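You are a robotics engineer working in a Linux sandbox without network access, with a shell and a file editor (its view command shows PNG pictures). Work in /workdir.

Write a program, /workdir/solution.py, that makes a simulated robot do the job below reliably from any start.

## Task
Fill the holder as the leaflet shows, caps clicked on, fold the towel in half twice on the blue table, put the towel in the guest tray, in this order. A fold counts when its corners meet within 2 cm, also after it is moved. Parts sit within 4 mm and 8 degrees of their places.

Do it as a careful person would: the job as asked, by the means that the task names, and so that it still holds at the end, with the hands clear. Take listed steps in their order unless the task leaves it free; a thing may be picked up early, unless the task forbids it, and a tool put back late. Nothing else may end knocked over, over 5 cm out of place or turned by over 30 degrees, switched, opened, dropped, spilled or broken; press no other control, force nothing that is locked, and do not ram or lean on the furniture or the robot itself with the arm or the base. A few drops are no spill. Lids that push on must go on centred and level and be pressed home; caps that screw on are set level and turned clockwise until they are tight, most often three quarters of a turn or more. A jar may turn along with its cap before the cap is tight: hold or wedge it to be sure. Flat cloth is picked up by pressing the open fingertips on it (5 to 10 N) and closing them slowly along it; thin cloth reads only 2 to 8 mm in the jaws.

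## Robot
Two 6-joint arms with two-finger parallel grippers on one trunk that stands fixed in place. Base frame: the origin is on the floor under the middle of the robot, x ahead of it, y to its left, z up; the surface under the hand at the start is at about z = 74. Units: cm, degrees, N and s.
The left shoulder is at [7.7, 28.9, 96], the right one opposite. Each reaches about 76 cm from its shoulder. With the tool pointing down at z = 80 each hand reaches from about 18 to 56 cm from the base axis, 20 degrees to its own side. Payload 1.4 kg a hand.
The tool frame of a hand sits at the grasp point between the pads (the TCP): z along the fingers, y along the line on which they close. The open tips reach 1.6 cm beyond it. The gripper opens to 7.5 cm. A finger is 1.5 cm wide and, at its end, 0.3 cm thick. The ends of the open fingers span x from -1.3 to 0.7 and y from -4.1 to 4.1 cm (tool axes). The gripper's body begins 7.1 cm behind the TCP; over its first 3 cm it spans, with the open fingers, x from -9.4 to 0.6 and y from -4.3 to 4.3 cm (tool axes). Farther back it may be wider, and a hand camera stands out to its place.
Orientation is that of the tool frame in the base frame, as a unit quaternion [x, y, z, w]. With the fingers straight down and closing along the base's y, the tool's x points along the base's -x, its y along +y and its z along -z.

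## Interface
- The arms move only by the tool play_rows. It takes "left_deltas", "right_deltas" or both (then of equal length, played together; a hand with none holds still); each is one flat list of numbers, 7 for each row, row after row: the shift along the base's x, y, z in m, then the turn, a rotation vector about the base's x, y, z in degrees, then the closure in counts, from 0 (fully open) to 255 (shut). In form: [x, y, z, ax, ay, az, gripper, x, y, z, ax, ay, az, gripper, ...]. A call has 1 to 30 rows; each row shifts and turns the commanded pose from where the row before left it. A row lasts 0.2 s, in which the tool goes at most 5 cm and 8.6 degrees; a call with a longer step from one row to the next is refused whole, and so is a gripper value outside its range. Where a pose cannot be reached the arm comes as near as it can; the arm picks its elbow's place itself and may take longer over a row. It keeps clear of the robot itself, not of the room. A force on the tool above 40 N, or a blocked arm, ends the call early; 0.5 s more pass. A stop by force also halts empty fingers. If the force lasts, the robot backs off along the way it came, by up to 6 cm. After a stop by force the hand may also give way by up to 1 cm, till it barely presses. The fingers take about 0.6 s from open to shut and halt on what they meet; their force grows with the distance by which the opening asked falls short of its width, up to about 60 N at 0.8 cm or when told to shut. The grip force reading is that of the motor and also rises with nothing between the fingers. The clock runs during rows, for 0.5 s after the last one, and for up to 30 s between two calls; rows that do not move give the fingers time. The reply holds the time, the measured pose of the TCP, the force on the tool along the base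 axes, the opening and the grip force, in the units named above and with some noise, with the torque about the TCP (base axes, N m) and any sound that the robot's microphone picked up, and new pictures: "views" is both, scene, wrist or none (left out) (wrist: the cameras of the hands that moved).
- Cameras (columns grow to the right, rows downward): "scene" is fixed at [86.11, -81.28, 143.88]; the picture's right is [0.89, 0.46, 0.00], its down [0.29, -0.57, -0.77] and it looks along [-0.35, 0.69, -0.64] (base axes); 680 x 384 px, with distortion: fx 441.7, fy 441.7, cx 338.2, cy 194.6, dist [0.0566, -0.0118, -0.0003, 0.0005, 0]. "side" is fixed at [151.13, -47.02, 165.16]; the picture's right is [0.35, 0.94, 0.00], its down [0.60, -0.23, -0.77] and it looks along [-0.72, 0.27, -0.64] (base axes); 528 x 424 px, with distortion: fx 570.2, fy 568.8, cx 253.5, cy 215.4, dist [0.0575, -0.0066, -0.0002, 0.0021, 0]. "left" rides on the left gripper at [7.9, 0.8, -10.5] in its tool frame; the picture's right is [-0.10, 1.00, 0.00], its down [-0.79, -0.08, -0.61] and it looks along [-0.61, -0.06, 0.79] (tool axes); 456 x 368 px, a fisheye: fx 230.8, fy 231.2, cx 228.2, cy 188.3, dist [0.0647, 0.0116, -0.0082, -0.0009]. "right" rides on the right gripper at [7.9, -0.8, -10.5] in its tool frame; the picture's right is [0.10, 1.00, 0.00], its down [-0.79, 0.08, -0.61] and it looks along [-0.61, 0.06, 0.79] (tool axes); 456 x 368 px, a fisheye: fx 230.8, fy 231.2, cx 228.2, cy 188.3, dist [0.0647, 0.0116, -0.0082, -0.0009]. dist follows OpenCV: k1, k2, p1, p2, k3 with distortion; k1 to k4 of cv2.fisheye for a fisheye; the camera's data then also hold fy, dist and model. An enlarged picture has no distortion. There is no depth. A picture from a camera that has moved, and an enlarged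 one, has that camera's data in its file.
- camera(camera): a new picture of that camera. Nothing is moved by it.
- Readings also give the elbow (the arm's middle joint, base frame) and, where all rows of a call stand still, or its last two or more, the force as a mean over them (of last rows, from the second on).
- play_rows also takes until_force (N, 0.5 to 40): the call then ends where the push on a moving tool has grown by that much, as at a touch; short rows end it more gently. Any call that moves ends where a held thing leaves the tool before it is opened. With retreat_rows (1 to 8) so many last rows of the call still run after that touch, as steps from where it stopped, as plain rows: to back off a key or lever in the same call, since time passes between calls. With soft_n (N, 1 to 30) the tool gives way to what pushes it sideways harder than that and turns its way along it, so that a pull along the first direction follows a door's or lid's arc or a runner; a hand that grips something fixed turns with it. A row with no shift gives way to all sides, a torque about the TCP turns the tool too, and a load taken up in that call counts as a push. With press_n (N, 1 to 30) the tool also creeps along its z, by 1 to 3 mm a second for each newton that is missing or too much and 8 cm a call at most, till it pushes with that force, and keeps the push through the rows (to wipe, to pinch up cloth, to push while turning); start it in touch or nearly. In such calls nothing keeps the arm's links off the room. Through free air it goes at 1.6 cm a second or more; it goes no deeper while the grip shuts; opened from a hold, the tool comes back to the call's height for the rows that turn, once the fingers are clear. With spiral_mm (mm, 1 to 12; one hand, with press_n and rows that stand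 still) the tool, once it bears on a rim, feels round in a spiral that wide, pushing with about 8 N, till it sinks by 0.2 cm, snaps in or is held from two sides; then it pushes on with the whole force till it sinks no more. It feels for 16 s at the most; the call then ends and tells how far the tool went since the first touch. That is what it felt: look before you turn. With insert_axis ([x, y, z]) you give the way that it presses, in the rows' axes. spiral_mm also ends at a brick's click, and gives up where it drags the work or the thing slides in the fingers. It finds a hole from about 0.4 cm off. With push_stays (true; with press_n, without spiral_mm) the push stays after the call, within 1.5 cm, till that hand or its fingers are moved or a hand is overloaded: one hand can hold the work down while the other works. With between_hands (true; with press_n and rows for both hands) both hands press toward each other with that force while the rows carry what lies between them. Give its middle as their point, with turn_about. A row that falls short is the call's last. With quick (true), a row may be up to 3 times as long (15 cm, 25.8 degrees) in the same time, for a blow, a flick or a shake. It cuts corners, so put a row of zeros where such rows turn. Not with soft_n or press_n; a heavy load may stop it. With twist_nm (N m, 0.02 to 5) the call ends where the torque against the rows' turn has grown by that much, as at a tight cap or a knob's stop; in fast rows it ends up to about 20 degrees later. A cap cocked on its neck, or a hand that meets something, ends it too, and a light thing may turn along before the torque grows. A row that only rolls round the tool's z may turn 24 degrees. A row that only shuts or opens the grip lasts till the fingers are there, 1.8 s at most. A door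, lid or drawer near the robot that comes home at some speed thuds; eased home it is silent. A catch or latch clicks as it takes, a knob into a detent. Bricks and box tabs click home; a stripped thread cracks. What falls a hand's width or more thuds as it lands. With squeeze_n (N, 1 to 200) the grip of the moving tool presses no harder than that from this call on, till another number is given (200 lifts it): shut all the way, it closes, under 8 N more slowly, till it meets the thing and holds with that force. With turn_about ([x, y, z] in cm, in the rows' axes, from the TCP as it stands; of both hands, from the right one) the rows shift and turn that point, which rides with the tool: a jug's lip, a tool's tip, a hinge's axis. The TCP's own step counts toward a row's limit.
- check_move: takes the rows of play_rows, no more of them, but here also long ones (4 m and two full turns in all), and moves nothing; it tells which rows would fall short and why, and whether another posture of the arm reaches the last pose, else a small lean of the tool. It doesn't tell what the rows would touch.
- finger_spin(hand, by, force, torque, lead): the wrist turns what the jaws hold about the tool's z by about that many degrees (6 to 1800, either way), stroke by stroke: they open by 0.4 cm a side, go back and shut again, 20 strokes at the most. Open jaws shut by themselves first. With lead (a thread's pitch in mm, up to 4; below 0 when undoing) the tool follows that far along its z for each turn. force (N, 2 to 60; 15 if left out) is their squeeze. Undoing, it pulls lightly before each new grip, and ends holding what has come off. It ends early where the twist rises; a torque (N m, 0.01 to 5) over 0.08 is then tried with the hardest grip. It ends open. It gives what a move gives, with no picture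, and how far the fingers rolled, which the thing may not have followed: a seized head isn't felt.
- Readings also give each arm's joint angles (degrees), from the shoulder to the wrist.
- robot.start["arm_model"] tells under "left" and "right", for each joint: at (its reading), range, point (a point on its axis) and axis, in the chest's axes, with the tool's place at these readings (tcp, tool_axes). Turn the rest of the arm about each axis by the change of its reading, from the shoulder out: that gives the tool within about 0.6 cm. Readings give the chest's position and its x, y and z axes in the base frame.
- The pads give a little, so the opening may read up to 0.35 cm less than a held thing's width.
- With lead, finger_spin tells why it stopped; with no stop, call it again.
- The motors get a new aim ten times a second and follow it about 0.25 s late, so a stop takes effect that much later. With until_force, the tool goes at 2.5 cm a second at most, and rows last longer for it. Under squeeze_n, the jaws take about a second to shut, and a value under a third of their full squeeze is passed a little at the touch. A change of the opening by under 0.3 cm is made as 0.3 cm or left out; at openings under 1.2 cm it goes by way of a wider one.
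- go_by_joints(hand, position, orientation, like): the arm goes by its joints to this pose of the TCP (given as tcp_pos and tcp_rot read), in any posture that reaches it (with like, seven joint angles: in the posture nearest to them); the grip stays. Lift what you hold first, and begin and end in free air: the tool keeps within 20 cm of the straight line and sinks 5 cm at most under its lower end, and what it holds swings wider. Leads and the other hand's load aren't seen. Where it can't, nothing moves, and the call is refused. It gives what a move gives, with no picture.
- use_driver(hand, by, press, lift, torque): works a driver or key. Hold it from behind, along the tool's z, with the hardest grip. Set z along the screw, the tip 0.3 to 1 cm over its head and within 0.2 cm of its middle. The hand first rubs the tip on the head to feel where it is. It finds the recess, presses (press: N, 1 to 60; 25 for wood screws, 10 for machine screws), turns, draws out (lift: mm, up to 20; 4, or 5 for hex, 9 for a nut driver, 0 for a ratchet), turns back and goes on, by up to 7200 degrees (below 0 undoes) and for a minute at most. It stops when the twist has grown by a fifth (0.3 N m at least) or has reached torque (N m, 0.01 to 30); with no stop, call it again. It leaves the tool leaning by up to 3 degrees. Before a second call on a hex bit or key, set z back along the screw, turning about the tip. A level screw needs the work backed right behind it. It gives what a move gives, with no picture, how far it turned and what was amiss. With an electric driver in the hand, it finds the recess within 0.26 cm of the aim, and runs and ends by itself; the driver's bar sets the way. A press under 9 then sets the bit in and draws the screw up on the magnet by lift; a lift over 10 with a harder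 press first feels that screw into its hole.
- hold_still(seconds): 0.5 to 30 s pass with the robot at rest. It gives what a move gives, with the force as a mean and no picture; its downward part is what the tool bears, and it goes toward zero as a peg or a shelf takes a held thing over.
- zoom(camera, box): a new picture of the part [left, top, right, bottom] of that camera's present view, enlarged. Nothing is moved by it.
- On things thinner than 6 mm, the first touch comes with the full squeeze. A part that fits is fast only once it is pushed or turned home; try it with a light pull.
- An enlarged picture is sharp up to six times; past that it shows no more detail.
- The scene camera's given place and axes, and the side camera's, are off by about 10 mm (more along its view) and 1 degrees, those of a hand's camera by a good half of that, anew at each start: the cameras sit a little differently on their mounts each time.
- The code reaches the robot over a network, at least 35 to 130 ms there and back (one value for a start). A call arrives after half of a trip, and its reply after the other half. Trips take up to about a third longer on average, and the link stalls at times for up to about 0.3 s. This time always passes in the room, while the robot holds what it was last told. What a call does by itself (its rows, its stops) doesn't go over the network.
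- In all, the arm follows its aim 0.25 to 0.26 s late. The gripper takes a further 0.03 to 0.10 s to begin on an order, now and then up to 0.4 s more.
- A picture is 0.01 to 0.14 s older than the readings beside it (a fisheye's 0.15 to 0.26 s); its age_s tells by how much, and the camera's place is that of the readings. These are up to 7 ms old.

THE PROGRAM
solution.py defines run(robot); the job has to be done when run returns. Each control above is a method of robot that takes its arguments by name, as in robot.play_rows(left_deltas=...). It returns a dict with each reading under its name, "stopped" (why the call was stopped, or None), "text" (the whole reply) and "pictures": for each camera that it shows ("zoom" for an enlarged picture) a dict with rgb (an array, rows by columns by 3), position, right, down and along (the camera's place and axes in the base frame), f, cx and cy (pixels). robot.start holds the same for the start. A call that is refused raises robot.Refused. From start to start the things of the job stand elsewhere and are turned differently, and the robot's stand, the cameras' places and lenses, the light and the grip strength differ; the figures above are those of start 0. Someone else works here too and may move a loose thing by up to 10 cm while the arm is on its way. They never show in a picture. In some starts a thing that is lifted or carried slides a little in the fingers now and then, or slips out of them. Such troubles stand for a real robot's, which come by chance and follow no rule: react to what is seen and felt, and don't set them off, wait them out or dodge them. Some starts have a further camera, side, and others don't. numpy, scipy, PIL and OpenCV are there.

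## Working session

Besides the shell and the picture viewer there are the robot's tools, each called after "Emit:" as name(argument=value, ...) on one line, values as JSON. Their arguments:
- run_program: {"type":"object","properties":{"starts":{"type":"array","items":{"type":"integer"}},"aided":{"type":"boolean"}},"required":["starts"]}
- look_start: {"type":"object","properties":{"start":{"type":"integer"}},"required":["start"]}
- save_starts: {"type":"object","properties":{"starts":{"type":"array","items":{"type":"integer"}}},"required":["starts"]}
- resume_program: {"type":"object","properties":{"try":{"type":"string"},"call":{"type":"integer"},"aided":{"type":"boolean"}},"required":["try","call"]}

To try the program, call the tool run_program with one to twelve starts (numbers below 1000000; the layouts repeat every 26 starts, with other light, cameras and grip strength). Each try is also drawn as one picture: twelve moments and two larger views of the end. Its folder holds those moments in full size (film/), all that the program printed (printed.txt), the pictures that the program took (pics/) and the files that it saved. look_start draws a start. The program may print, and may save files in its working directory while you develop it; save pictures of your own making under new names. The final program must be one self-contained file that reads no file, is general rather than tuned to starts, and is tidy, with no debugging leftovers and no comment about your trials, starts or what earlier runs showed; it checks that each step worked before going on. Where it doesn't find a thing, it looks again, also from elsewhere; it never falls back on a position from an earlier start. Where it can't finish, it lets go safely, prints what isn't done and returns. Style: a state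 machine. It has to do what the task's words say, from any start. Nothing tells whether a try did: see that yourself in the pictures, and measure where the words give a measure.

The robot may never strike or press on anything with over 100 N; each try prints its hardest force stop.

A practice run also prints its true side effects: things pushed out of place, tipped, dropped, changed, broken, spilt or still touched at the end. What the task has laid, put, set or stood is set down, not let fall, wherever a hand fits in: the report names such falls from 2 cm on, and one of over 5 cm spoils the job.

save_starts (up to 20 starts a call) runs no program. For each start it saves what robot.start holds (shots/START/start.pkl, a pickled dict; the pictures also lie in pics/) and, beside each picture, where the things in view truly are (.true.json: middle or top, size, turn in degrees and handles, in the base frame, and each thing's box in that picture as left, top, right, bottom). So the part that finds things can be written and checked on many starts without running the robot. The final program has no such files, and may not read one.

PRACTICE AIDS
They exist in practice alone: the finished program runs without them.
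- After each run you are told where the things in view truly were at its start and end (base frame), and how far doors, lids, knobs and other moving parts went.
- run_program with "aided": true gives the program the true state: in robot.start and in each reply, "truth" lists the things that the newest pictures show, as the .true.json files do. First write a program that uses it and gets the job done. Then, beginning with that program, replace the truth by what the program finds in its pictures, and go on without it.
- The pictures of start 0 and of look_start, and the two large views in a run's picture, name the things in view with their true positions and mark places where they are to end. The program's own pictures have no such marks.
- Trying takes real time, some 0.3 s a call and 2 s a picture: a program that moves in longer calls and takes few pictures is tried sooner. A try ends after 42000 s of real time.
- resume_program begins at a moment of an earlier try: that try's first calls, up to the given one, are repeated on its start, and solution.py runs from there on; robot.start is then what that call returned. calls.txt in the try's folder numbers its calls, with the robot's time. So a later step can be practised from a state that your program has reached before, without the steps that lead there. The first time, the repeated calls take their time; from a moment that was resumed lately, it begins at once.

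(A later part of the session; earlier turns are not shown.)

Emit:
run_program(starts=[104,105,106,107,109,110,112,115,118,121,122,127], aided=true)

```text
start 104: the program ran to its end; ended at 1109 s after 627 calls; force stops 0; side effects: none; picture: runs/058_start104/film.png
truly, at the start (base frame, cm): mini shampoo bottle middle [22.2, 4.5, 77.6], turned -44.0 degrees; mini hair oil bottle middle [37.7, 16.0, 77.6], turned 0.0 degrees; mini body wash bottle middle [39.8, 27.1, 77.6], turned 13.0 degrees; mini lotion bottle middle [32.6, -6.4, 77.6], turned -63.0 degrees; talc shaker middle [45.0, 12.4, 77.3], turned -27.0 degrees; bottle cap middle [21.5, 10.8, 74.8], turned -145.0 degrees; bottle cap middle [32.0, 6.0, 74.8], turned -31.0 degrees; bottle cap middle [32.2, 20.5, 74.8], turned -26.0 degrees; bottle cap middle [46.5, 3.4, 74.8], turned 89.0 degrees; towel middle [53.1, -16.4, 76.1], its own corners [[44.6, -13.7, 74.3], [55.3, -21.4, 74.3], [56.1, -24.1, 77.1], [46.2, -5.3, 74.3]], 24% lying open; blue table top [64.3, 4.9, 74.0], turned -45.0 degrees; tray top [75.0, -30.8, 74.5], turned -31.0 degrees; bottle holder middle [63.3, 3.9, 75.2], turned -45.0 degrees
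truly, at the end (base frame, cm): mini shampoo bottle middle [55.2, 11.8, 78.4], turned 105.0 degrees; mini hair oil bottle middle [59.3, 8.0, 78.4], turned 2.0 degrees; mini body wash bottle middle [63.1, 3.9, 78.4], turned -7.0 degrees; mini lotion bottle middle [67.3, 0.1, 78.4], turned -80.0 degrees; talc shaker middle [71.2, -4.2, 78.1], turned -53.0 degrees; bottle cap middle [55.2, 11.8, 81.9], turned -4.0 degrees; bottle cap middle [59.3, 8.0, 81.9], turned -14.0 degrees; bottle cap middle [63.1, 3.9, 81.9], turned -1.0 degrees; bottle cap middle [67.3, 0.1, 81.9], turned 76.0 degrees; towel middle [50.2, -1.7, 75.1], its own corners [[64.9, -17.4, 76.2], [33.2, 3.2, 74.3], [33.4, 8.2, 74.3], [64.2, -14.0, 76.8]], 37% lying open; blue table top [64.3, 4.9, 74.0], turned -45.0 degrees; tray top [75.0, -30.8, 74.5], turned -31.0 degrees; bottle holder middle [63.3, 3.9, 75.2], turned -45.0 degrees; guest tray middle [75.0, -30.8, 75.4], turned -31.0 degrees
Setback in put: the cap does not snap onto the lotion.
Setback in put: the right arm stopped: stopped in row 6 (right hand): the arm was blocked; the commanded pose is now the measured one.
Setback in fold_lengthwise: the fingers have missed the towel.
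RuntimeError: time cap

start 105: the program ran to its end; ended at 1007 s after 606 calls; force stops 0; side effects: none; picture: runs/058_start105/film.png
truly, at the start (base frame, cm): mini shampoo bottle middle [39.1, 24.1, 77.6], turned 162.0 degrees; mini hair oil bottle middle [45.8, 20.2, 77.6], turned -49.0 degrees; mini body wash bottle middle [63.1, 29.2, 77.6], turned 98.0 degrees; mini lotion bottle middle [47.6, 12.4, 77.6], turned -126.0 degrees; talc shaker middle [62.0, 17.8, 77.3], turned 94.0 degrees; bottle cap middle [56.7, 24.6, 74.8], turned -175.0 degrees; bottle cap middle [47.8, 29.6, 74.8], turned -65.0 degrees; bottle cap middle [49.8, 39.3, 74.8], turned -116.0 degrees; bottle cap middle [41.1, 12.0, 74.8], turned -56.0 degrees; towel middle [38.3, -7.9, 76.2], its own corners [[33.3, 1.0, 74.3], [35.7, -12.7, 74.3], [36.0, -19.7, 76.2], [40.3, 4.4, 74.3]], 25% lying open; blue table top [59.0, -2.0, 74.0], turned -90.0 degrees; tray top [43.5, -34.5, 74.5], turned -79.0 degrees; bottle holder middle [57.5, -2.0, 75.2], turned -90.0 degrees; guest tray middle [43.5, -34.5, 75.4], turned -79.0 degrees
truly, at the end (base frame, cm): mini shampoo bottle middle [57.4, 9.3, 78.4], turned 119.0 degrees; mini hair oil bottle middle [57.6, 3.7, 78.4], turned -77.0 degrees; mini body wash bottle middle [57.4, -2.0, 78.4], turned 68.0 degrees; mini lotion bottle middle [57.6, -7.5, 78.4], turned 175.0 degrees; talc shaker middle [57.6, -13.1, 78.1], turned 79.0 degrees; bottle cap middle [57.4, -2.0, 81.9], turned 160.0 degrees; bottle cap middle [57.6, 3.7, 81.9], turned -91.0 degrees; bottle cap middle [57.4, 9.3, 81.9], turned -149.0 degrees; bottle cap middle [57.6, -7.5, 81.9], turned -82.0 degrees; towel middle [40.5, 4.9, 74.9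], its own corners [[31.5, 14.7, 74.3], [41.1, -18.9, 75.3], [24.9, 0.6, 74.8], [44.4, 22.7, 75.2]], 54% lying open; blue table top [59.0, -2.0, 74.0], turned -90.0 degrees; tray top [43.5, -34.5, 74.5], turned -79.0 degrees; bottle holder middle [57.5, -2.0, 75.2], turned -90.0 degrees; guest tray middle [43.5, -34.5, 75.4], turned -79.0 degrees; leaflet middle [81.0, 0.0, 87.3], turned -83.0 degrees
RuntimeError: time cap

start 106: the program ran to its end; ended at 945 s after 543 calls; force stops 0; side effects: none; picture: runs/058_start106/film.png
truly, at the start (base frame, cm): mini shampoo bottle middle [41.1, 31.4, 77.6], turned 142.0 degrees; mini hair oil bottle middle [34.6, 44.3, 77.6], turned 103.0 degrees; mini body wash bottle middle [54.0, 56.1, 77.6], turned 42.0 degrees; mini lotion bottle middle [27.9, 45.7, 77.6], turned -70.0 degrees; talc shaker middle [40.2, 38.6, 77.3], turned 101.0 degrees; bottle cap middle [54.5, 44.8, 74.8], turned 1.0 degrees; bottle cap middle [65.0, 42.8, 74.8], turned 104.0 degrees; bottle cap middle [53.5, 38.2, 74.8], turned 4.0 degrees; bottle cap middle [47.5, 35.4, 74.8], turned 57.0 degrees; towel middle [43.0, 13.5, 76.1], its own corners [[44.4, 22.6, 74.3], [38.2, 10.8, 74.3], [36.0, 10.0, 77.1], [52.5, 21.3, 74.4]], 23% lying open; blue table top [59.0, 18.0, 74.0], turned -90.0 degrees; tray top [45.3, -10.5, 74.5], turned -93.0 degrees; guest tray middle [45.3, -10.5, 75.4], turned -93.0 degrees; bottle holder middle [57.5, 18.0, 75.2], turned -90.0 degrees
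truly, at the end (base frame, cm): mini shampoo bottle middle [57.5, 29.2, 78.4], turned 95.0 degrees; mini hair oil bottle middle [57.4, 23.7, 78.4], turned 22.0 degrees; mini body wash bottle middle [57.5, 18.0, 78.4], turned -45.0 degrees; mini lotion bottle middle [57.5, 12.5, 78.4], turned -110.0 degrees; talc shaker middle [57.6, 6.8, 78.1], turned 76.0 degrees; bottle cap middle [57.5, 18.0, 81.9], turned -29.0 degrees; bottle cap middle [57.5, 29.2, 81.9], turned 91.0 degrees; bottle cap middle [57.4, 23.7, 81.9], turned -14.0 degrees; bottle cap middle [57.5, 12.5, 81.9], turned 31.0 degrees; towel middle [42.7, 25.5, 74.8], its own corners [[27.8, 36.8, 74.3], [54.1, 10.1, 74.3], [35.7, 13.2, 74.3], [47.4, 48.6, 76.4]], 58% lying open; blue table top [59.0, 18.0, 74.0], turned -90.0 degrees; tray top [45.3, -10.5, 74.5], turned -93.0 degrees; bottle holder middle [57.5, 18.0, 75.2], turned -90.0 degrees; guest tray middle [45.3, -10.5, 75.4], turned -93.0 degrees; leaflet middle [77.7, 9.0, 87.3], turned -106.0 degrees
Setback in shake_out: the fingers have missed the towel.
Setback in spread_out: the fingers have missed the towel.
RuntimeError: time cap

start 107: the program ran to its end; ended at 1427 s after 817 calls; force stops 0; side effects: none; picture: runs/058_start107/film.png
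truly, at the start (base frame, cm): mini shampoo bottle middle [51.7, 18.0, 77.6], turned 176.0 degrees; mini hair oil bottle middle [76.4, 18.5, 77.6], turned 27.0 degrees; mini body wash bottle middle [32.2, 11.8, 77.6], turned 161.0 degrees; mini lotion bottle middle [62.8, 14.0, 77.6], turned -108.0 degrees; talc shaker middle [52.3, 7.5, 77.3], turned 70.0 degrees; bottle cap middle [45.7, 26.6, 74.8], turned -64.0 degrees; bottle cap middle [54.1, 23.5, 74.8], turned 90.0 degrees; bottle cap middle [52.6, 38.8, 74.8], turned -158.0 degrees; bottle cap middle [46.7, 10.9, 74.8], turned 67.0 degrees; towel middle [46.9, -14.5, 76.3], its own corners [[43.2, -5.2, 74.3], [43.0, -18.4, 74.3], [44.2, -27.9, 74.3], [49.9, -3.7, 74.3]], 26% lying open; blue table top [64.0, -7.0, 74.0], turned -90.0 degrees; tray top [48.1, -42.3, 74.5], turned -119.0 degrees; bottle holder middle [62.5, -7.0, 75.2], turned -90.0 degrees; guest tray middle [48.1, -42.3, 75.4], turned -119.0 degrees
truly, at the end (base frame, cm): mini shampoo bottle middle [62.4, 4.2, 78.4], turned 166.0 degrees; mini hair oil bottle middle [62.5, -1.3, 78.4], turned 6.0 degrees; mini body wash bottle middle [62.6, -7.1, 78.4], turned 111.0 degrees; mini lotion bottle middle [62.5, -12.5, 78.4], turned 82.0 degrees; talc shaker middle [62.6, -18.3, 78.1], turned 57.0 degrees; bottle cap middle [62.6, -7.1, 81.9], turned -93.0 degrees; bottle cap middle [62.4, 4.2, 81.9], turned 63.0 degrees; bottle cap middle [62.5, -1.3, 81.9], turned 161.0 degrees; bottle cap middle [62.5, -12.5, 81.9], turned 39.0 degrees; towel middle [49.7, -43.5, 75.8], its own corners [[44.5, -33.2, 75.9], [43.9, -35.4, 74.8], [42.5, -35.3, 75.1], [43.1, -33.7, 74.8]], 27% lying open; blue table top [64.0, -7.0, 74.0], turned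 -90.0 degrees; tray top [48.1, -42.3, 74.5], turned -119.0 degrees; guest tray middle [48.1, -42.3, 75.4], turned -119.0 degrees
Setback in pick: the left arm stopped: stopped in row 6 (left hand): the held thing left the tool; the commanded pose is now the measured one.
Setback in pick: the cap is not as it was seen before.
Setback in spread_out: the fingers have missed the towel.
Setback in fold_lengthwise: the fingers have missed the towel.
Setback in spread_out: the hands stopped: stopped in row 4 (right hand): the held thing left the tool; the commanded pose is now the measured one.
Done: the holder is filled and the folded towel lies in the tray.

start 109: the program ran to its end; ended at 997 s after 611 calls; force stops 0; side effects: none; picture: runs/058_start109/film.png
truly, at the start (base frame, cm): mini shampoo bottle middle [62.9, 23.8, 77.6], turned -34.0 degrees; mini hair oil bottle middle [49.2, -2.2, 77.6], turned -1.0 degrees; mini body wash bottle middle [61.0, 8.9, 77.6], turned 176.0 degrees; mini lotion bottle middle [37.8, 15.1, 77.6], turned 175.0 degrees; talc shaker middle [49.3, 23.8, 77.3], turned -138.0 degrees; bottle cap middle [42.3, 2.0, 74.8], turned -66.0 degrees; bottle cap middle [57.3, 14.7, 74.8], turned -147.0 degrees; bottle cap middle [29.3, -1.4, 74.8], turned 117.0 degrees; bottle cap middle [42.4, 20.4, 74.8], turned -88.0 degrees; towel middle [39.8, -16.2, 76.1], its own corners [[42.7, -7.1, 74.3], [34.6, -17.9, 74.3], [32.4, -18.2, 76.8], [50.1, -9.2, 74.5]], 24% lying open; blue table top [59.0, -12.0, 74.0], turned -90.0 degrees; tray top [48.1, -41.3, 74.5], turned -102.0 degrees; bottle holder middle [57.5, -12.0, 75.2], turned -90.0 degrees; guest tray middle [48.1, -41.3, 75.4], turned -102.0 degrees
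truly, at the end (base frame, cm): mini shampoo bottle middle [57.4, -0.7, 78.4], turned -73.0 degrees; mini hair oil bottle middle [57.5, -6.3, 78.4], turned -3.0 degrees; mini body wash bottle middle [57.6, -11.9, 78.4], turned 173.0 degrees; mini lotion bottle middle [57.4, -17.5, 78.4], turned 134.0 degrees; talc shaker middle [57.4, -23.3, 78.1], turned 178.0 degrees; bottle cap middle [57.4, -17.5, 81.9], turned -93.0 degrees; bottle cap middle [57.4, -0.7, 81.9], turned -161.0 degrees; bottle cap middle [57.6, -11.9, 81.9], turned 85.0 degrees; bottle cap middle [57.5, -6.3, 81.9], turned -108.0 degrees; towel middle [48.6, -43.2, 75.7], its own corners [[39.5, -37.2, 74.8], [40.1, -35.0, 74.9], [41.7, -34.5, 76.7], [42.6, -34.9, 74.8]], 28% lying open; blue table top [59.0, -12.0, 74.0], turned -90.0 degrees; tray top [48.0, -41.3, 74.5], turned -102.0 degrees; guest tray middle [48.0, -41.3, 75.4], turned -102.0 degrees
Done: the holder is filled and the folded towel lies in the tray.

start 110: the program ran to its end; ended at 1077 s after 556 calls; force stops 0; side effects: none; picture: runs/058_start110/film.png
truly, at the start (base frame, cm): mini shampoo bottle middle [47.7, 12.6, 77.6], turned 77.0 degrees; mini hair oil bottle middle [50.3, -3.4, 77.6], turned 110.0 degrees; mini body wash bottle middle [56.1, 30.5, 77.6], turned 128.0 degrees; mini lotion bottle middle [55.2, 11.6, 77.6], turned -19.0 degrees; talc shaker middle [28.8, 6.5, 77.3], turned 2.0 degrees; bottle cap middle [58.2, 5.8, 74.8], turned -74.0 degrees; bottle cap middle [32.8, -2.3, 74.8], turned -29.0 degrees; bottle cap middle [36.0, 9.8, 74.8], turned -11.0 degrees; bottle cap middle [42.2, 20.1, 74.8], turned 7.0 degrees; towel middle [44.4, -16.5, 76.4], its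 own corners [[41.8, -7.2, 74.3], [39.3, -19.4, 74.3], [37.8, -23.8, 77.9], [48.5, -4.7, 74.3]], 24% lying open; blue table top [59.0, -12.0, 74.0], turned -90.0 degrees; tray top [49.1, -52.3, 74.5], turned -106.0 degrees; bottle holder middle [57.5, -12.0, 75.2], turned -90.0 degrees; guest tray middle [49.1, -52.3, 75.4], turned -106.0 degrees
truly, at the end (base frame, cm): mini shampoo bottle middle [57.5, -0.7, 78.4], turned 69.0 degrees; mini hair oil bottle middle [57.4, -6.5, 78.4], turned 81.0 degrees; mini body wash bottle middle [57.4, -12.1, 78.4], turned 89.0 degrees; mini lotion bottle middle [57.4, -17.6, 78.4], turned -90.0 degrees; talc shaker middle [57.4, -23.2, 78.1], turned -50.0 degrees; bottle cap middle [57.5, -0.7, 81.9], turned -35.0 degrees; bottle cap middle [57.4, -12.1, 81.9], turned -56.0 degrees; bottle cap middle [57.4, -17.6, 81.9], turned -50.0 degrees; bottle cap middle [57.4, -6.5, 81.9], turned -47.0 degrees; towel middle [41.0, 17.5, 74.9], its own corners [[44.6, 32.7, 74.6], [23.0, 8.2, 74.7], [40.6, -4.4, 74.3], [46.8, 34.8, 74.5]], 60% lying open; blue table top [59.0, -12.0, 74.0], turned -90.0 degrees; tray top [49.1, -52.3, 74.5], turned -106.0 degrees; guest tray middle [49.1, -52.3, 75.4], turned -106.0 degrees; bottle holder middle [57.5, -12.0, 75.2], turned -90.0 degrees
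Setback in spread_out: the fingers have missed the towel.
Setback in spread_out: the fingers have missed the towel.
Setback in spread_out: the fingers have missed the towel.
Setback in spread_out: the fingers have missed the towel.
Setback in spread_out: the hands stopped: stopped in row 12 (right hand): the held thing left the tool; the commanded pose is now the measured one.
Setback in spread_out: the hands stopped: stopped in row 13 (right hand): the held thing left the tool; the commanded pose is now the measured one.
RuntimeError: time cap

start 112: the program ran to its end; ended at 1280 s after 692 calls; force stops 0; side effects: guest towel on the floor; picture: runs/058_start112/film.png
truly, at the start (base frame, cm): mini shampoo bottle middle [69.6, 21.6, 77.6], turned -65.0 degrees; mini hair oil bottle middle [47.2, 11.8, 77.6], turned -151.0 degrees; mini body wash bottle middle [44.0, 19.3, 77.6], turned 171.0 degrees; mini lotion bottle middle [50.2, 25.9, 77.6], turned -160.0 degrees; talc shaker middle [56.4, 20.4, 77.3], turned 166.0 degrees; bottle cap middle [64.5, 2.7, 74.8], turned 32.0 degrees; bottle cap middle [60.3, 9.2, 74.8], turned -127.0 degrees; bottle cap middle [55.0, 0.1, 74.8], turned 70.0 degrees; bottle cap middle [70.8, 1.9, 74.8], turned 51.0 degrees; towel middle [35.0, -3.3, 76.1], its own corners [[41.0, 4.4, 74.3], [29.8, -2.9, 74.3], [21.8, -8.8, 74.6], [47.0, 1.3, 74.3]], 26% lying open; blue table top [54.4, -14.9, 74.0], turned -135.0 degrees; tray top [23.7, -28.8, 74.5], turned -148.0 degrees; guest tray middle [23.7, -28.8, 75.4], turned -148.0 degrees; bottle holder middle [53.4, -13.8, 75.2], turned -135.0 degrees
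truly, at the end (base frame, cm): mini shampoo bottle middle [61.3, -5.7, 78.4], turned -104.0 degrees; mini hair oil bottle middle [57.5, -9.9, 78.4], turned -163.0 degrees; mini body wash bottle middle [53.3, -13.7, 78.4], turned 127.0 degrees; mini lotion bottle middle [49.3, -17.7, 78.4], turned 157.0 degrees; talc shaker middle [45.4, -21.9, 78.1], turned 124.0 degrees; bottle cap middle [57.5, -9.9, 81.9], turned 20.0 degrees; bottle cap middle [53.3, -13.7, 81.9], turned -150.0 degrees; bottle cap middle [49.3, -17.7, 81.9], turned 55.0 degrees; bottle cap middle [61.3, -5.7, 81.9], turned 26.0 degrees; towel middle [50.3, 40.0, 1.6], its own corners [[38.0, 48.3, 0.4], [65.1, 39.6, 1.3], [45.4, 31.4, 0.3], [44.2, 45.4, 0.3]], 34% lying open; blue table top [54.4, -14.9, 74.0], turned -135.0 degrees; tray top [23.7, -28.8, 74.5], turned -148.0 degrees; guest tray middle [23.7, -28.8, 75.4], turned -148.0 degrees
Setback in spread_out: the fingers have missed the towel.
Setback in spread_out: the hands stopped: stopped in row 12 (right hand): the held thing left the tool; the commanded pose is now the measured one.
Setback in spread_out: the hands stopped: stopped in row 5 (left hand): the held thing left the tool; the commanded pose is now the measured one.
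Setback in view_towel: the towel is not to be seen.
Setback in view_towel: the towel is not to be seen.
Setback in view_towel: the towel is not to be seen.
Setback in view_towel: the towel is not to be seen.
Setback in view_towel: the towel is not to be seen.
Setback in view_towel: the towel is not to be seen.
Setback in view_towel: the towel is not to be seen.
Setback in view_towel: the towel is not to be seen.
Setback in view_towel: the towel is not to be seen.
Setback in view_towel: the towel is not to be seen.
Setback in view_towel: the towel is not to be seen.
Setback in view_towel: the towel is not to be seen.
Setback in view_towel: the towel is not to be seen.
Setback in view_towel: the towel is not to be seen.
Setback in view_towel: the towel is not to be seen.
Setback in view_towel: the towel is not to be seen.
Setback in view_towel: the towel is not to be seen.
Setback in view_towel: the towel is not to be seen.
Setback in view_towel: the towel is not to be seen.
Setback in view_towel: the towel is not to be seen.
Setback in view_towel: the towel is not to be seen.
Setback in view_towel: the towel is not to be seen.
Not done: the towel does not lie folded in the tray; 0 of its 2 folds are made.

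start 115: the program ran to its end; ended at 1124 s after 603 calls; force stops 0; side effects: none; picture: runs/058_start115/film.png
truly, at the start (base frame, cm): mini shampoo bottle middle [47.9, 29.6, 77.6], turned 35.0 degrees; mini hair oil bottle middle [30.9, 48.5, 77.6], turned -173.0 degrees; mini body wash bottle middle [33.0, 16.1, 77.6], turned -88.0 degrees; mini lotion bottle middle [41.9, 19.9, 77.6], turned -124.0 degrees; talc shaker middle [26.8, 23.8, 77.3], turned 107.0 degrees; bottle cap middle [20.0, 22.1, 74.8], turned 82.0 degrees; bottle cap middle [34.2, 7.4, 74.8], turned 52.0 degrees; bottle cap middle [36.5, 33.7, 74.8], turned -138.0 degrees; bottle cap middle [22.1, 8.8, 74.8], turned -66.0 degrees; towel middle [50.9, -0.7, 76.3], its own corners [[44.9, 6.8, 74.3], [49.6, -5.6, 74.3], [50.2, -9.4, 78.6], [51.9, 12.0, 74.5]], 24% lying open; blue table top [60.8, 15.6, 74.0], turned -45.0 degrees; tray top [74.5, -20.1, 74.5], turned -36.0 degrees; bottle holder middle [59.8, 14.5, 75.2], turned -45.0 degrees
truly, at the end (base frame, cm): mini shampoo bottle middle [51.8, 22.2, 78.4], turned -10.0 degrees; mini hair oil bottle middle [55.8, 18.4, 78.4], turned 144.0 degrees; mini body wash bottle middle [59.6, 14.5, 78.4], turned -76.0 degrees; mini lotion bottle middle [63.6, 10.6, 78.4], turned -127.0 degrees; talc shaker middle [67.7, 6.5, 78.1], turned 164.0 degrees; bottle cap middle [51.8, 22.2, 81.9], turned 164.0 degrees; bottle cap middle [63.6, 10.6, 81.9], turned 73.0 degrees; bottle cap middle [59.6, 14.5, 81.9], turned -161.0 degrees; bottle cap middle [55.8, 18.4, 81.9], turned -131.0 degrees; towel middle [43.9, 3.2, 74.6], its own corners [[51.6, -15.9, 75.1], [27.1, 14.6, 75.5], [26.2, 14.3, 74.3],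 [51.8, -15.9, 74.5]], 52% lying open; blue table top [60.8, 15.6, 74.0], turned -45.0 degrees; tray top [74.5, -20.1, 74.5], turned -36.0 degrees
Setback in spread_out: the hands stopped: stopped in row 5 (left hand): the held thing left the tool; the commanded pose is now the measured one.
Setback in fold_across: the left arm has no way with the towel.
Setback in fold_across: the left arm has no way with the towel.
Setback in fold_across: the left arm has no way with the towel.
Setback in fold_across: the left arm has no way with the towel.
Setback in fold_across: the left arm has no way with the towel.
Setback in fold_across: the left arm has no way with the towel.
Setback in fold_across: the left arm has no way with the towel.
Setback in fold_across: the left arm has no way with the towel.
Setback in fold_across: the left arm has no way with the towel.
Setback in fold_across: the left arm has no way with the towel.
Setback in fold_across: the left arm has no way with the towel.
Setback in fold_across: the left arm has no way with the towel.
Setback in fold_across: the left arm has no way with the towel.
Setback in fold_across: the left arm has no way with the towel.
Setback in fold_across: the left arm has no way with the towel.
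Setback in fold_across: the left arm has no way with the towel.
Setback in fold_across: the left arm has no way with the towel.
Setback in fold_across: the left arm has no way with the towel.
Setback in fold_across: the left arm has no way with the towel.
Setback in fold_across: the left arm has no way with the towel.
Setback in fold_across: the left arm has no way with the towel.
Setback in fold_across: the left arm has no way with the towel.
Setback in fold_across: the left arm has no way with the towel.
Setback in fold_across: the left arm has no way with the towel.
Not done: the towel does not lie folded in the tray; 1 of its 2 folds are made.

start 118: the program ran to its end; ended at 149 s after 108 calls; force stops 0; side effects: none; picture: runs/058_start118/film.png
truly, at the start (base frame, cm): mini shampoo bottle middle [27.7, 39.6, 77.6], turned -158.0 degrees; mini hair oil bottle middle [48.3, 37.6, 77.6], turned -18.0 degrees; mini body wash bottle middle [41.7, 7.4, 77.6], turned -41.0 degrees; mini lotion bottle middle [32.0, 12.6, 77.6], turned -174.0 degrees; talc shaker middle [25.2, 16.3, 77.3], turned -10.0 degrees; bottle cap middle [46.6, 18.0, 74.8], turned 155.0 degrees; bottle cap middle [34.0, 34.0, 74.8], turned 42.0 degrees; bottle cap middle [55.6, 29.2, 74.8], turned -54.0 degrees; bottle cap middle [44.5, 12.4, 74.8], turned 121.0 degrees; towel middle [55.9, -8.3, 76.6], its own corners [[47.1, -3.5, 74.3], [54.9, -13.5, 74.3], [64.2, -21.2, 75.6], [52.9, 2.6, 74.3]], 24% lying open; blue table top [64.3, 12.0, 74.0], turned -45.0 degrees; tray top [74.2, -25.5, 74.5], turned -43.0 degrees; bottle holder middle [63.3, 11.0, 75.2], turned -45.0 degrees
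truly, at the end (base frame, cm): mini shampoo bottle middle [55.5, 18.8, 78.4], turned 122.0 degrees; mini hair oil bottle middle [59.5, 14.9, 78.4], turned -43.0 degrees; mini body wash bottle middle [63.4, 11.0, 78.4], turned -12.0 degrees; mini lotion bottle middle [67.4, 7.0, 78.4], turned -161.0 degrees; talc shaker middle [25.2, 16.3, 77.3], turned -10.0 degrees; bottle cap middle [46.6, 18.0, 74.8], turned 155.0 degrees; bottle cap middle [34.0, 34.0, 74.8], turned 42.0 degrees; bottle cap middle [55.6, 29.2, 74.8], turned -54.0 degrees; bottle cap middle [44.5, 12.4, 74.8], turned 121.0 degrees; towel middle [55.9, -8.3, 76.6], its own corners [[47.1, -3.5, 74.3], [54.9, -13.5, 74.3], [64.2, -21.2, 75.6], [52.9, 2.6, 74.3]], 24% lying open; blue table top [64.3, 12.0, 74.0], turned -45.0 degrees; tray top [74.2, -25.5, 74.5], turned -43.0 degrees
Setback in choose: there is no way to grip the things that are left.
Setback in choose: there is no way to grip the things that are left.
Setback in choose: there is no way to grip the things that are left.
Setback in choose: there is no way to grip the things that are left.
Setback in choose: there is no way to grip the things that are left.
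Setback in choose: there is no way to grip the things that are left.
Setback in choose: there is no way to grip the things that are left.
Setback in choose: there is no way to grip the things that are left.
Setback in choose: there is no way to grip the things that are left.
Setback in choose: there is no way to grip the things that are left.
Not done: the shampoo has no cap on.
Not done: the hair oil has no cap on.
Not done: the body wash has no cap on.
Not done: the lotion has no cap on.
Not done: the talc is not in the holder.
Not done: the towel does not lie folded in the tray; 0 of its 2 folds are made.

start 121: the program ran to its end; ended at 969 s after 485 calls; force stops 0; side effects: none; picture: runs/058_start121/film.png
truly, at the start (base frame, cm): mini shampoo bottle middle [45.6, 26.2, 77.6], turned 104.0 degrees; mini hair oil bottle middle [33.6, 12.4, 77.6], turned 99.0 degrees; mini body wash bottle middle [39.8, 14.4, 77.6], turned 143.0 degrees; mini lotion bottle middle [29.6, 17.2, 77.6], turned 110.0 degrees; talc shaker middle [31.3, -4.7, 77.3], turned -177.0 degrees; bottle cap middle [44.2, 32.6, 74.8], turned -167.0 degrees; bottle cap middle [28.1, 2.0, 74.8], turned -37.0 degrees; bottle cap middle [22.1, 14.7, 74.8], turned -79.0 degrees; bottle cap middle [33.8, 32.1, 74.8], turned -70.0 degrees; towel middle [45.2, -6.6, 76.3], its own corners [[36.7, -0.6, 74.3], [45.4, -11.9, 74.3], [47.1, -16.8, 75.6], [41.1, 5.1, 74.3]], 23% lying open; blue table top [57.3, 12.0, 74.0], turned -45.0 degrees; tray top [72.6, -26.6, 74.5], turned -19.0 degrees; bottle holder middle [56.2, 11.0, 75.2], turned -45.0 degrees; leaflet middle [65.1, 33.0, 87.3], turned -51.0 degrees
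truly, at the end (base frame, cm): mini shampoo bottle middle [48.2, 18.9, 78.4], turned 95.0 degrees; mini hair oil bottle middle [52.3, 15.0, 78.4], turned 99.0 degrees; mini body wash bottle middle [56.0, 11.0, 78.4], turned 117.0 degrees; mini lotion bottle middle [60.1, 6.9, 78.4], turned 146.0 degrees; talc shaker middle [64.3, 3.0, 78.1], turned -147.0 degrees; bottle cap middle [60.1, 6.9, 81.9], turned 167.0 degrees; bottle cap middle [52.3, 15.0, 81.9], turned -18.0 degrees; bottle cap middle [48.2, 18.9, 81.9], turned -50.0 degrees; bottle cap middle [56.0, 11.0, 81.9], turned -95.0 degrees; towel middle [39.6, -4.0, 74.7], its own corners [[24.8, 8.7, 75.2], [46.1, -23.5, 76.3], [45.8, -22.5, 74.3], [23.8, 10.0, 74.4]], 52% lying open; blue table top [57.3, 12.0, 74.0], turned -45.0 degrees; tray top [72.6, -26.6, 74.5], turned -19.0 degrees
Setback in fold_across: the left arm has no way with the towel.
Setback in fold_across: the left arm has no way with the towel.
Setback in fold_across: the left arm has no way with the towel.
Setback in fold_across: the left arm has no way with the towel.
Setback in fold_across: the left arm has no way with the towel.
Setback in fold_across: the left arm has no way with the towel.
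Setback in fold_across: the left arm has no way with the towel.
Setback in fold_across: the left arm has no way with the towel.
Setback in fold_across: the left arm has no way with the towel.
Setback in fold_across: the left arm has no way with the towel.
Setback in fold_across: the left arm has no way with the towel.
Setback in fold_across: the left arm has no way with the towel.
Setback in fold_across: the left arm has no way with the towel.
Setback in fold_across: the left arm has no way with the towel.
Setback in fold_across: the left arm has no way with the towel.
Setback in fold_across: the left arm has no way with the towel.
Setback in fold_across: the left arm has no way with the towel.
Setback in fold_across: the left arm has no way with the towel.
Setback in fold_across: the left arm has no way with the towel.
Setback in fold_across: the left arm has no way with the towel.
Setback in fold_across: the left arm has no way with the towel.
Setback in fold_across: the left arm has no way with the towel.
Setback in fold_across: the left arm has no way with the towel.
Setback in fold_across: the left arm has no way with the towel.
Setback in fold_across: the left arm has no way with the towel.
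Not done: the towel does not lie folded in the tray; 1 of its 2 folds are made.

start 122: the program ran to its end; ended at 962 s after 532 calls; force stops 0; side effects: none; picture: runs/058_start122/film.png
truly, at the start (base frame, cm): mini shampoo bottle middle [40.0, 35.9, 77.6], turned -53.0 degrees; mini hair oil bottle middle [18.2, 33.6, 77.6], turned 150.0 degrees; mini body wash bottle middle [32.5, 33.8, 77.6], turned -35.0 degrees; mini lotion bottle middle [32.7, 43.8, 77.6], turned 28.0 degrees; talc shaker middle [23.7, 18.9, 77.3], turned 108.0 degrees; bottle cap middle [54.5, 48.9, 74.8], turned -144.0 degrees; bottle cap middle [35.9, 27.9, 74.8], turned -83.0 degrees; bottle cap middle [43.9, 27.7, 74.8], turned 75.0 degrees; bottle cap middle [29.4, 20.6, 74.8], turned -170.0 degrees; towel middle [34.2, -0.6, 76.3], its own corners [[34.0, 9.2, 74.3], [30.2, -4.1, 74.3], [30.7, -13.4, 77.0], [42.0, 9.0, 74.3]], 22% lying open; blue table top [49.0, 8.0, 74.0], turned -90.0 degrees; tray top [36.7, -27.9, 74.5], turned -117.0 degrees; guest tray middle [36.7, -27.9, 75.4], turned -117.0 degrees; bottle holder middle [47.5, 8.0, 75.2], turned -90.0 degrees; leaflet middle [68.3, 17.6, 87.3], turned -81.0 degrees
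truly, at the end (base frame, cm): mini shampoo bottle middle [47.5, 19.2, 78.4], turned -71.0 degrees; mini hair oil bottle middle [47.4, 13.6, 78.4], turned -120.0 degrees; mini body wash bottle middle [47.4, 8.1, 78.4], turned -116.0 degrees; mini lotion bottle middle [47.6, 2.3, 78.4], turned -63.0 degrees; talc shaker middle [47.3, -3.3, 78.1], turned 55.0 degrees; bottle cap middle [47.5, 19.2, 81.9], turned 180.0 degrees; bottle cap middle [47.6, 2.3, 81.9], turned -112.0 degrees; bottle cap middle [47.4, 8.1, 81.9], turned 51.0 degrees; bottle cap middle [47.4, 13.6, 81.9], turned -154.0 degrees; towel middle [38.6, 29.1, 75.0], its own corners [[41.3, 6.0, 74.9], [30.6, 41.8, 74.3], [37.1, 45.6, 75.1], [35.3, 14.4, 74.3]], 48% lying open; blue table top [49.0, 8.0, 74.0], turned -90.0 degrees; tray top [36.7, -27.9, 74.5], turned -117.0 degrees; bottle holder middle [47.5, 8.0, 75.2], turned -90.0 degrees; leaflet middle [68.3, 17.6, 87.3], turned -81.0 degrees; guest tray middle [36.7, -27.9, 75.4], turned -117.0 degrees
Setback in spread_out: the fingers have missed the towel.
Setback in spread_out: the hands stopped: stopped in row 21 (right hand): the held thing left the tool; the commanded pose is now the measured one.
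RuntimeError: time cap

start 127: the program ran to its end; ended at 845 s after 540 calls; force stops 0; side effects: none; picture: runs/058_start127/film.png
truly, at the start (base frame, cm): mini shampoo bottle middle [32.4, 33.0, 77.6], turned 179.0 degrees; mini hair oil bottle middle [39.1, 36.2, 77.6], turned -83.0 degrees; mini body wash bottle middle [55.9, 29.2, 77.6], turned 79.0 degrees; mini lotion bottle middle [30.3, 14.0, 77.6], turned -5.0 degrees; talc shaker middle [49.4, 47.9, 77.3], turned -7.0 degrees; bottle cap middle [29.4, 45.1, 74.8], turned 132.0 degrees; bottle cap middle [61.4, 44.2, 74.8], turned -119.0 degrees; bottle cap middle [39.0, 21.9, 74.8], turned -24.0 degrees; bottle cap middle [48.2, 29.0, 74.8], turned 142.0 degrees; towel middle [36.0, 3.6, 76.3], its own corners [[34.2, 12.9, 74.3], [32.3, -0.4, 74.3], [30.6, -5.0, 76.2], [40.2, 15.9, 74.3]], 23% lying open; blue table top [59.0, 8.0, 74.0], turned -90.0 degrees; tray top [54.6, -32.6, 74.5], turned -109.0 degrees; bottle holder middle [57.5, 8.0, 75.2], turned -90.0 degrees
truly, at the end (base frame, cm): mini shampoo bottle middle [57.4, 19.4, 78.4], turned 116.0 degrees; mini hair oil bottle middle [57.6, 13.7, 78.4], turned -142.0 degrees; mini body wash bottle middle [57.4, 8.1, 78.4], turned 27.0 degrees; mini lotion bottle middle [57.5, 2.5, 78.4], turned 1.0 degrees; talc shaker middle [57.4, -3.3, 78.1], turned -63.0 degrees; bottle cap middle [57.4, 19.4, 81.9], turned 72.0 degrees; bottle cap middle [57.4, 8.1, 81.9], turned -156.0 degrees; bottle cap middle [57.6, 13.7, 81.9], turned -28.0 degrees; bottle cap middle [57.5, 2.5, 81.9], turned 116.0 degrees; towel middle [56.0, -34.5, 76.6], its own corners [[49.1, -27.8, 74.7], [48.1, -24.5, 75.6], [49.3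, -24.8, 76.4], [59.2, -30.3, 74.8]], 24% lying open; blue table top [59.0, 8.0, 74.0], turned -90.0 degrees; tray top [54.6, -32.6, 74.5], turned -109.0 degrees
Done: the holder is filled and the folded towel lies in the tray.
```

```bash
cd /workdir && ls && wc -l src/*.py && df -h . | tail -1
```

```text
FILM
__pycache__
base.py
build.py
cal1.py
cal2.py
cal_obs.pkl
colstat.py
core.py
cs.py
dev.py
e1.py
ed.py
f1.py
f2.py
ft.py
ft2.py
go1
hdr.py
lay.py
lg
lk.py
log.txt
map.py
mj.py
mjall
mock.py
mont.py
mv.py
old_g_towel.py
p1.py
p10.py
p11.py
p12.py
p13.py
p2.py
p3.py
p4.py
p5.py
p6.py
p7.py
p8.py
p9.py
pf.py
pics
q1.py
q2.py
q3.py
resume.txt
rp.py
runs
s1.py
s10.py
s11.py
s12.py
s13.py
s14.py
s15.py
s16.py
s17.py
s18.py
s19.py
s2.py
s20.py
s21.py
s22.py
s23.py
s24.py
s3.py
s4.py
s5.py
s6.py
s7.py
s8.py
s9.py
see.py
sh1
shots
solution.py
src
src_016
st.py
start0
t1.py
t2.py
tb.py
tb2.py
tb3.py
tl
tr.py
tw.py
v
variants.txt
vw.py
wh.py
x1.py
x_fold1.py
x_transfer.py
xh.py
xv.py
   198 src/a_geometry.py
   421 src/b_vision.py
   172 src/c_calibration.py
   460 src/d_scene.py
   299 src/e_arm.py
   327 src/f_holder.py
   188 src/g_towel.py
   269 src/h_strokes.py
   237 src/i_folding.py
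   272 src/j_job.py
  2843 total
/dev/vda        252G   23G   59G  28% /
```

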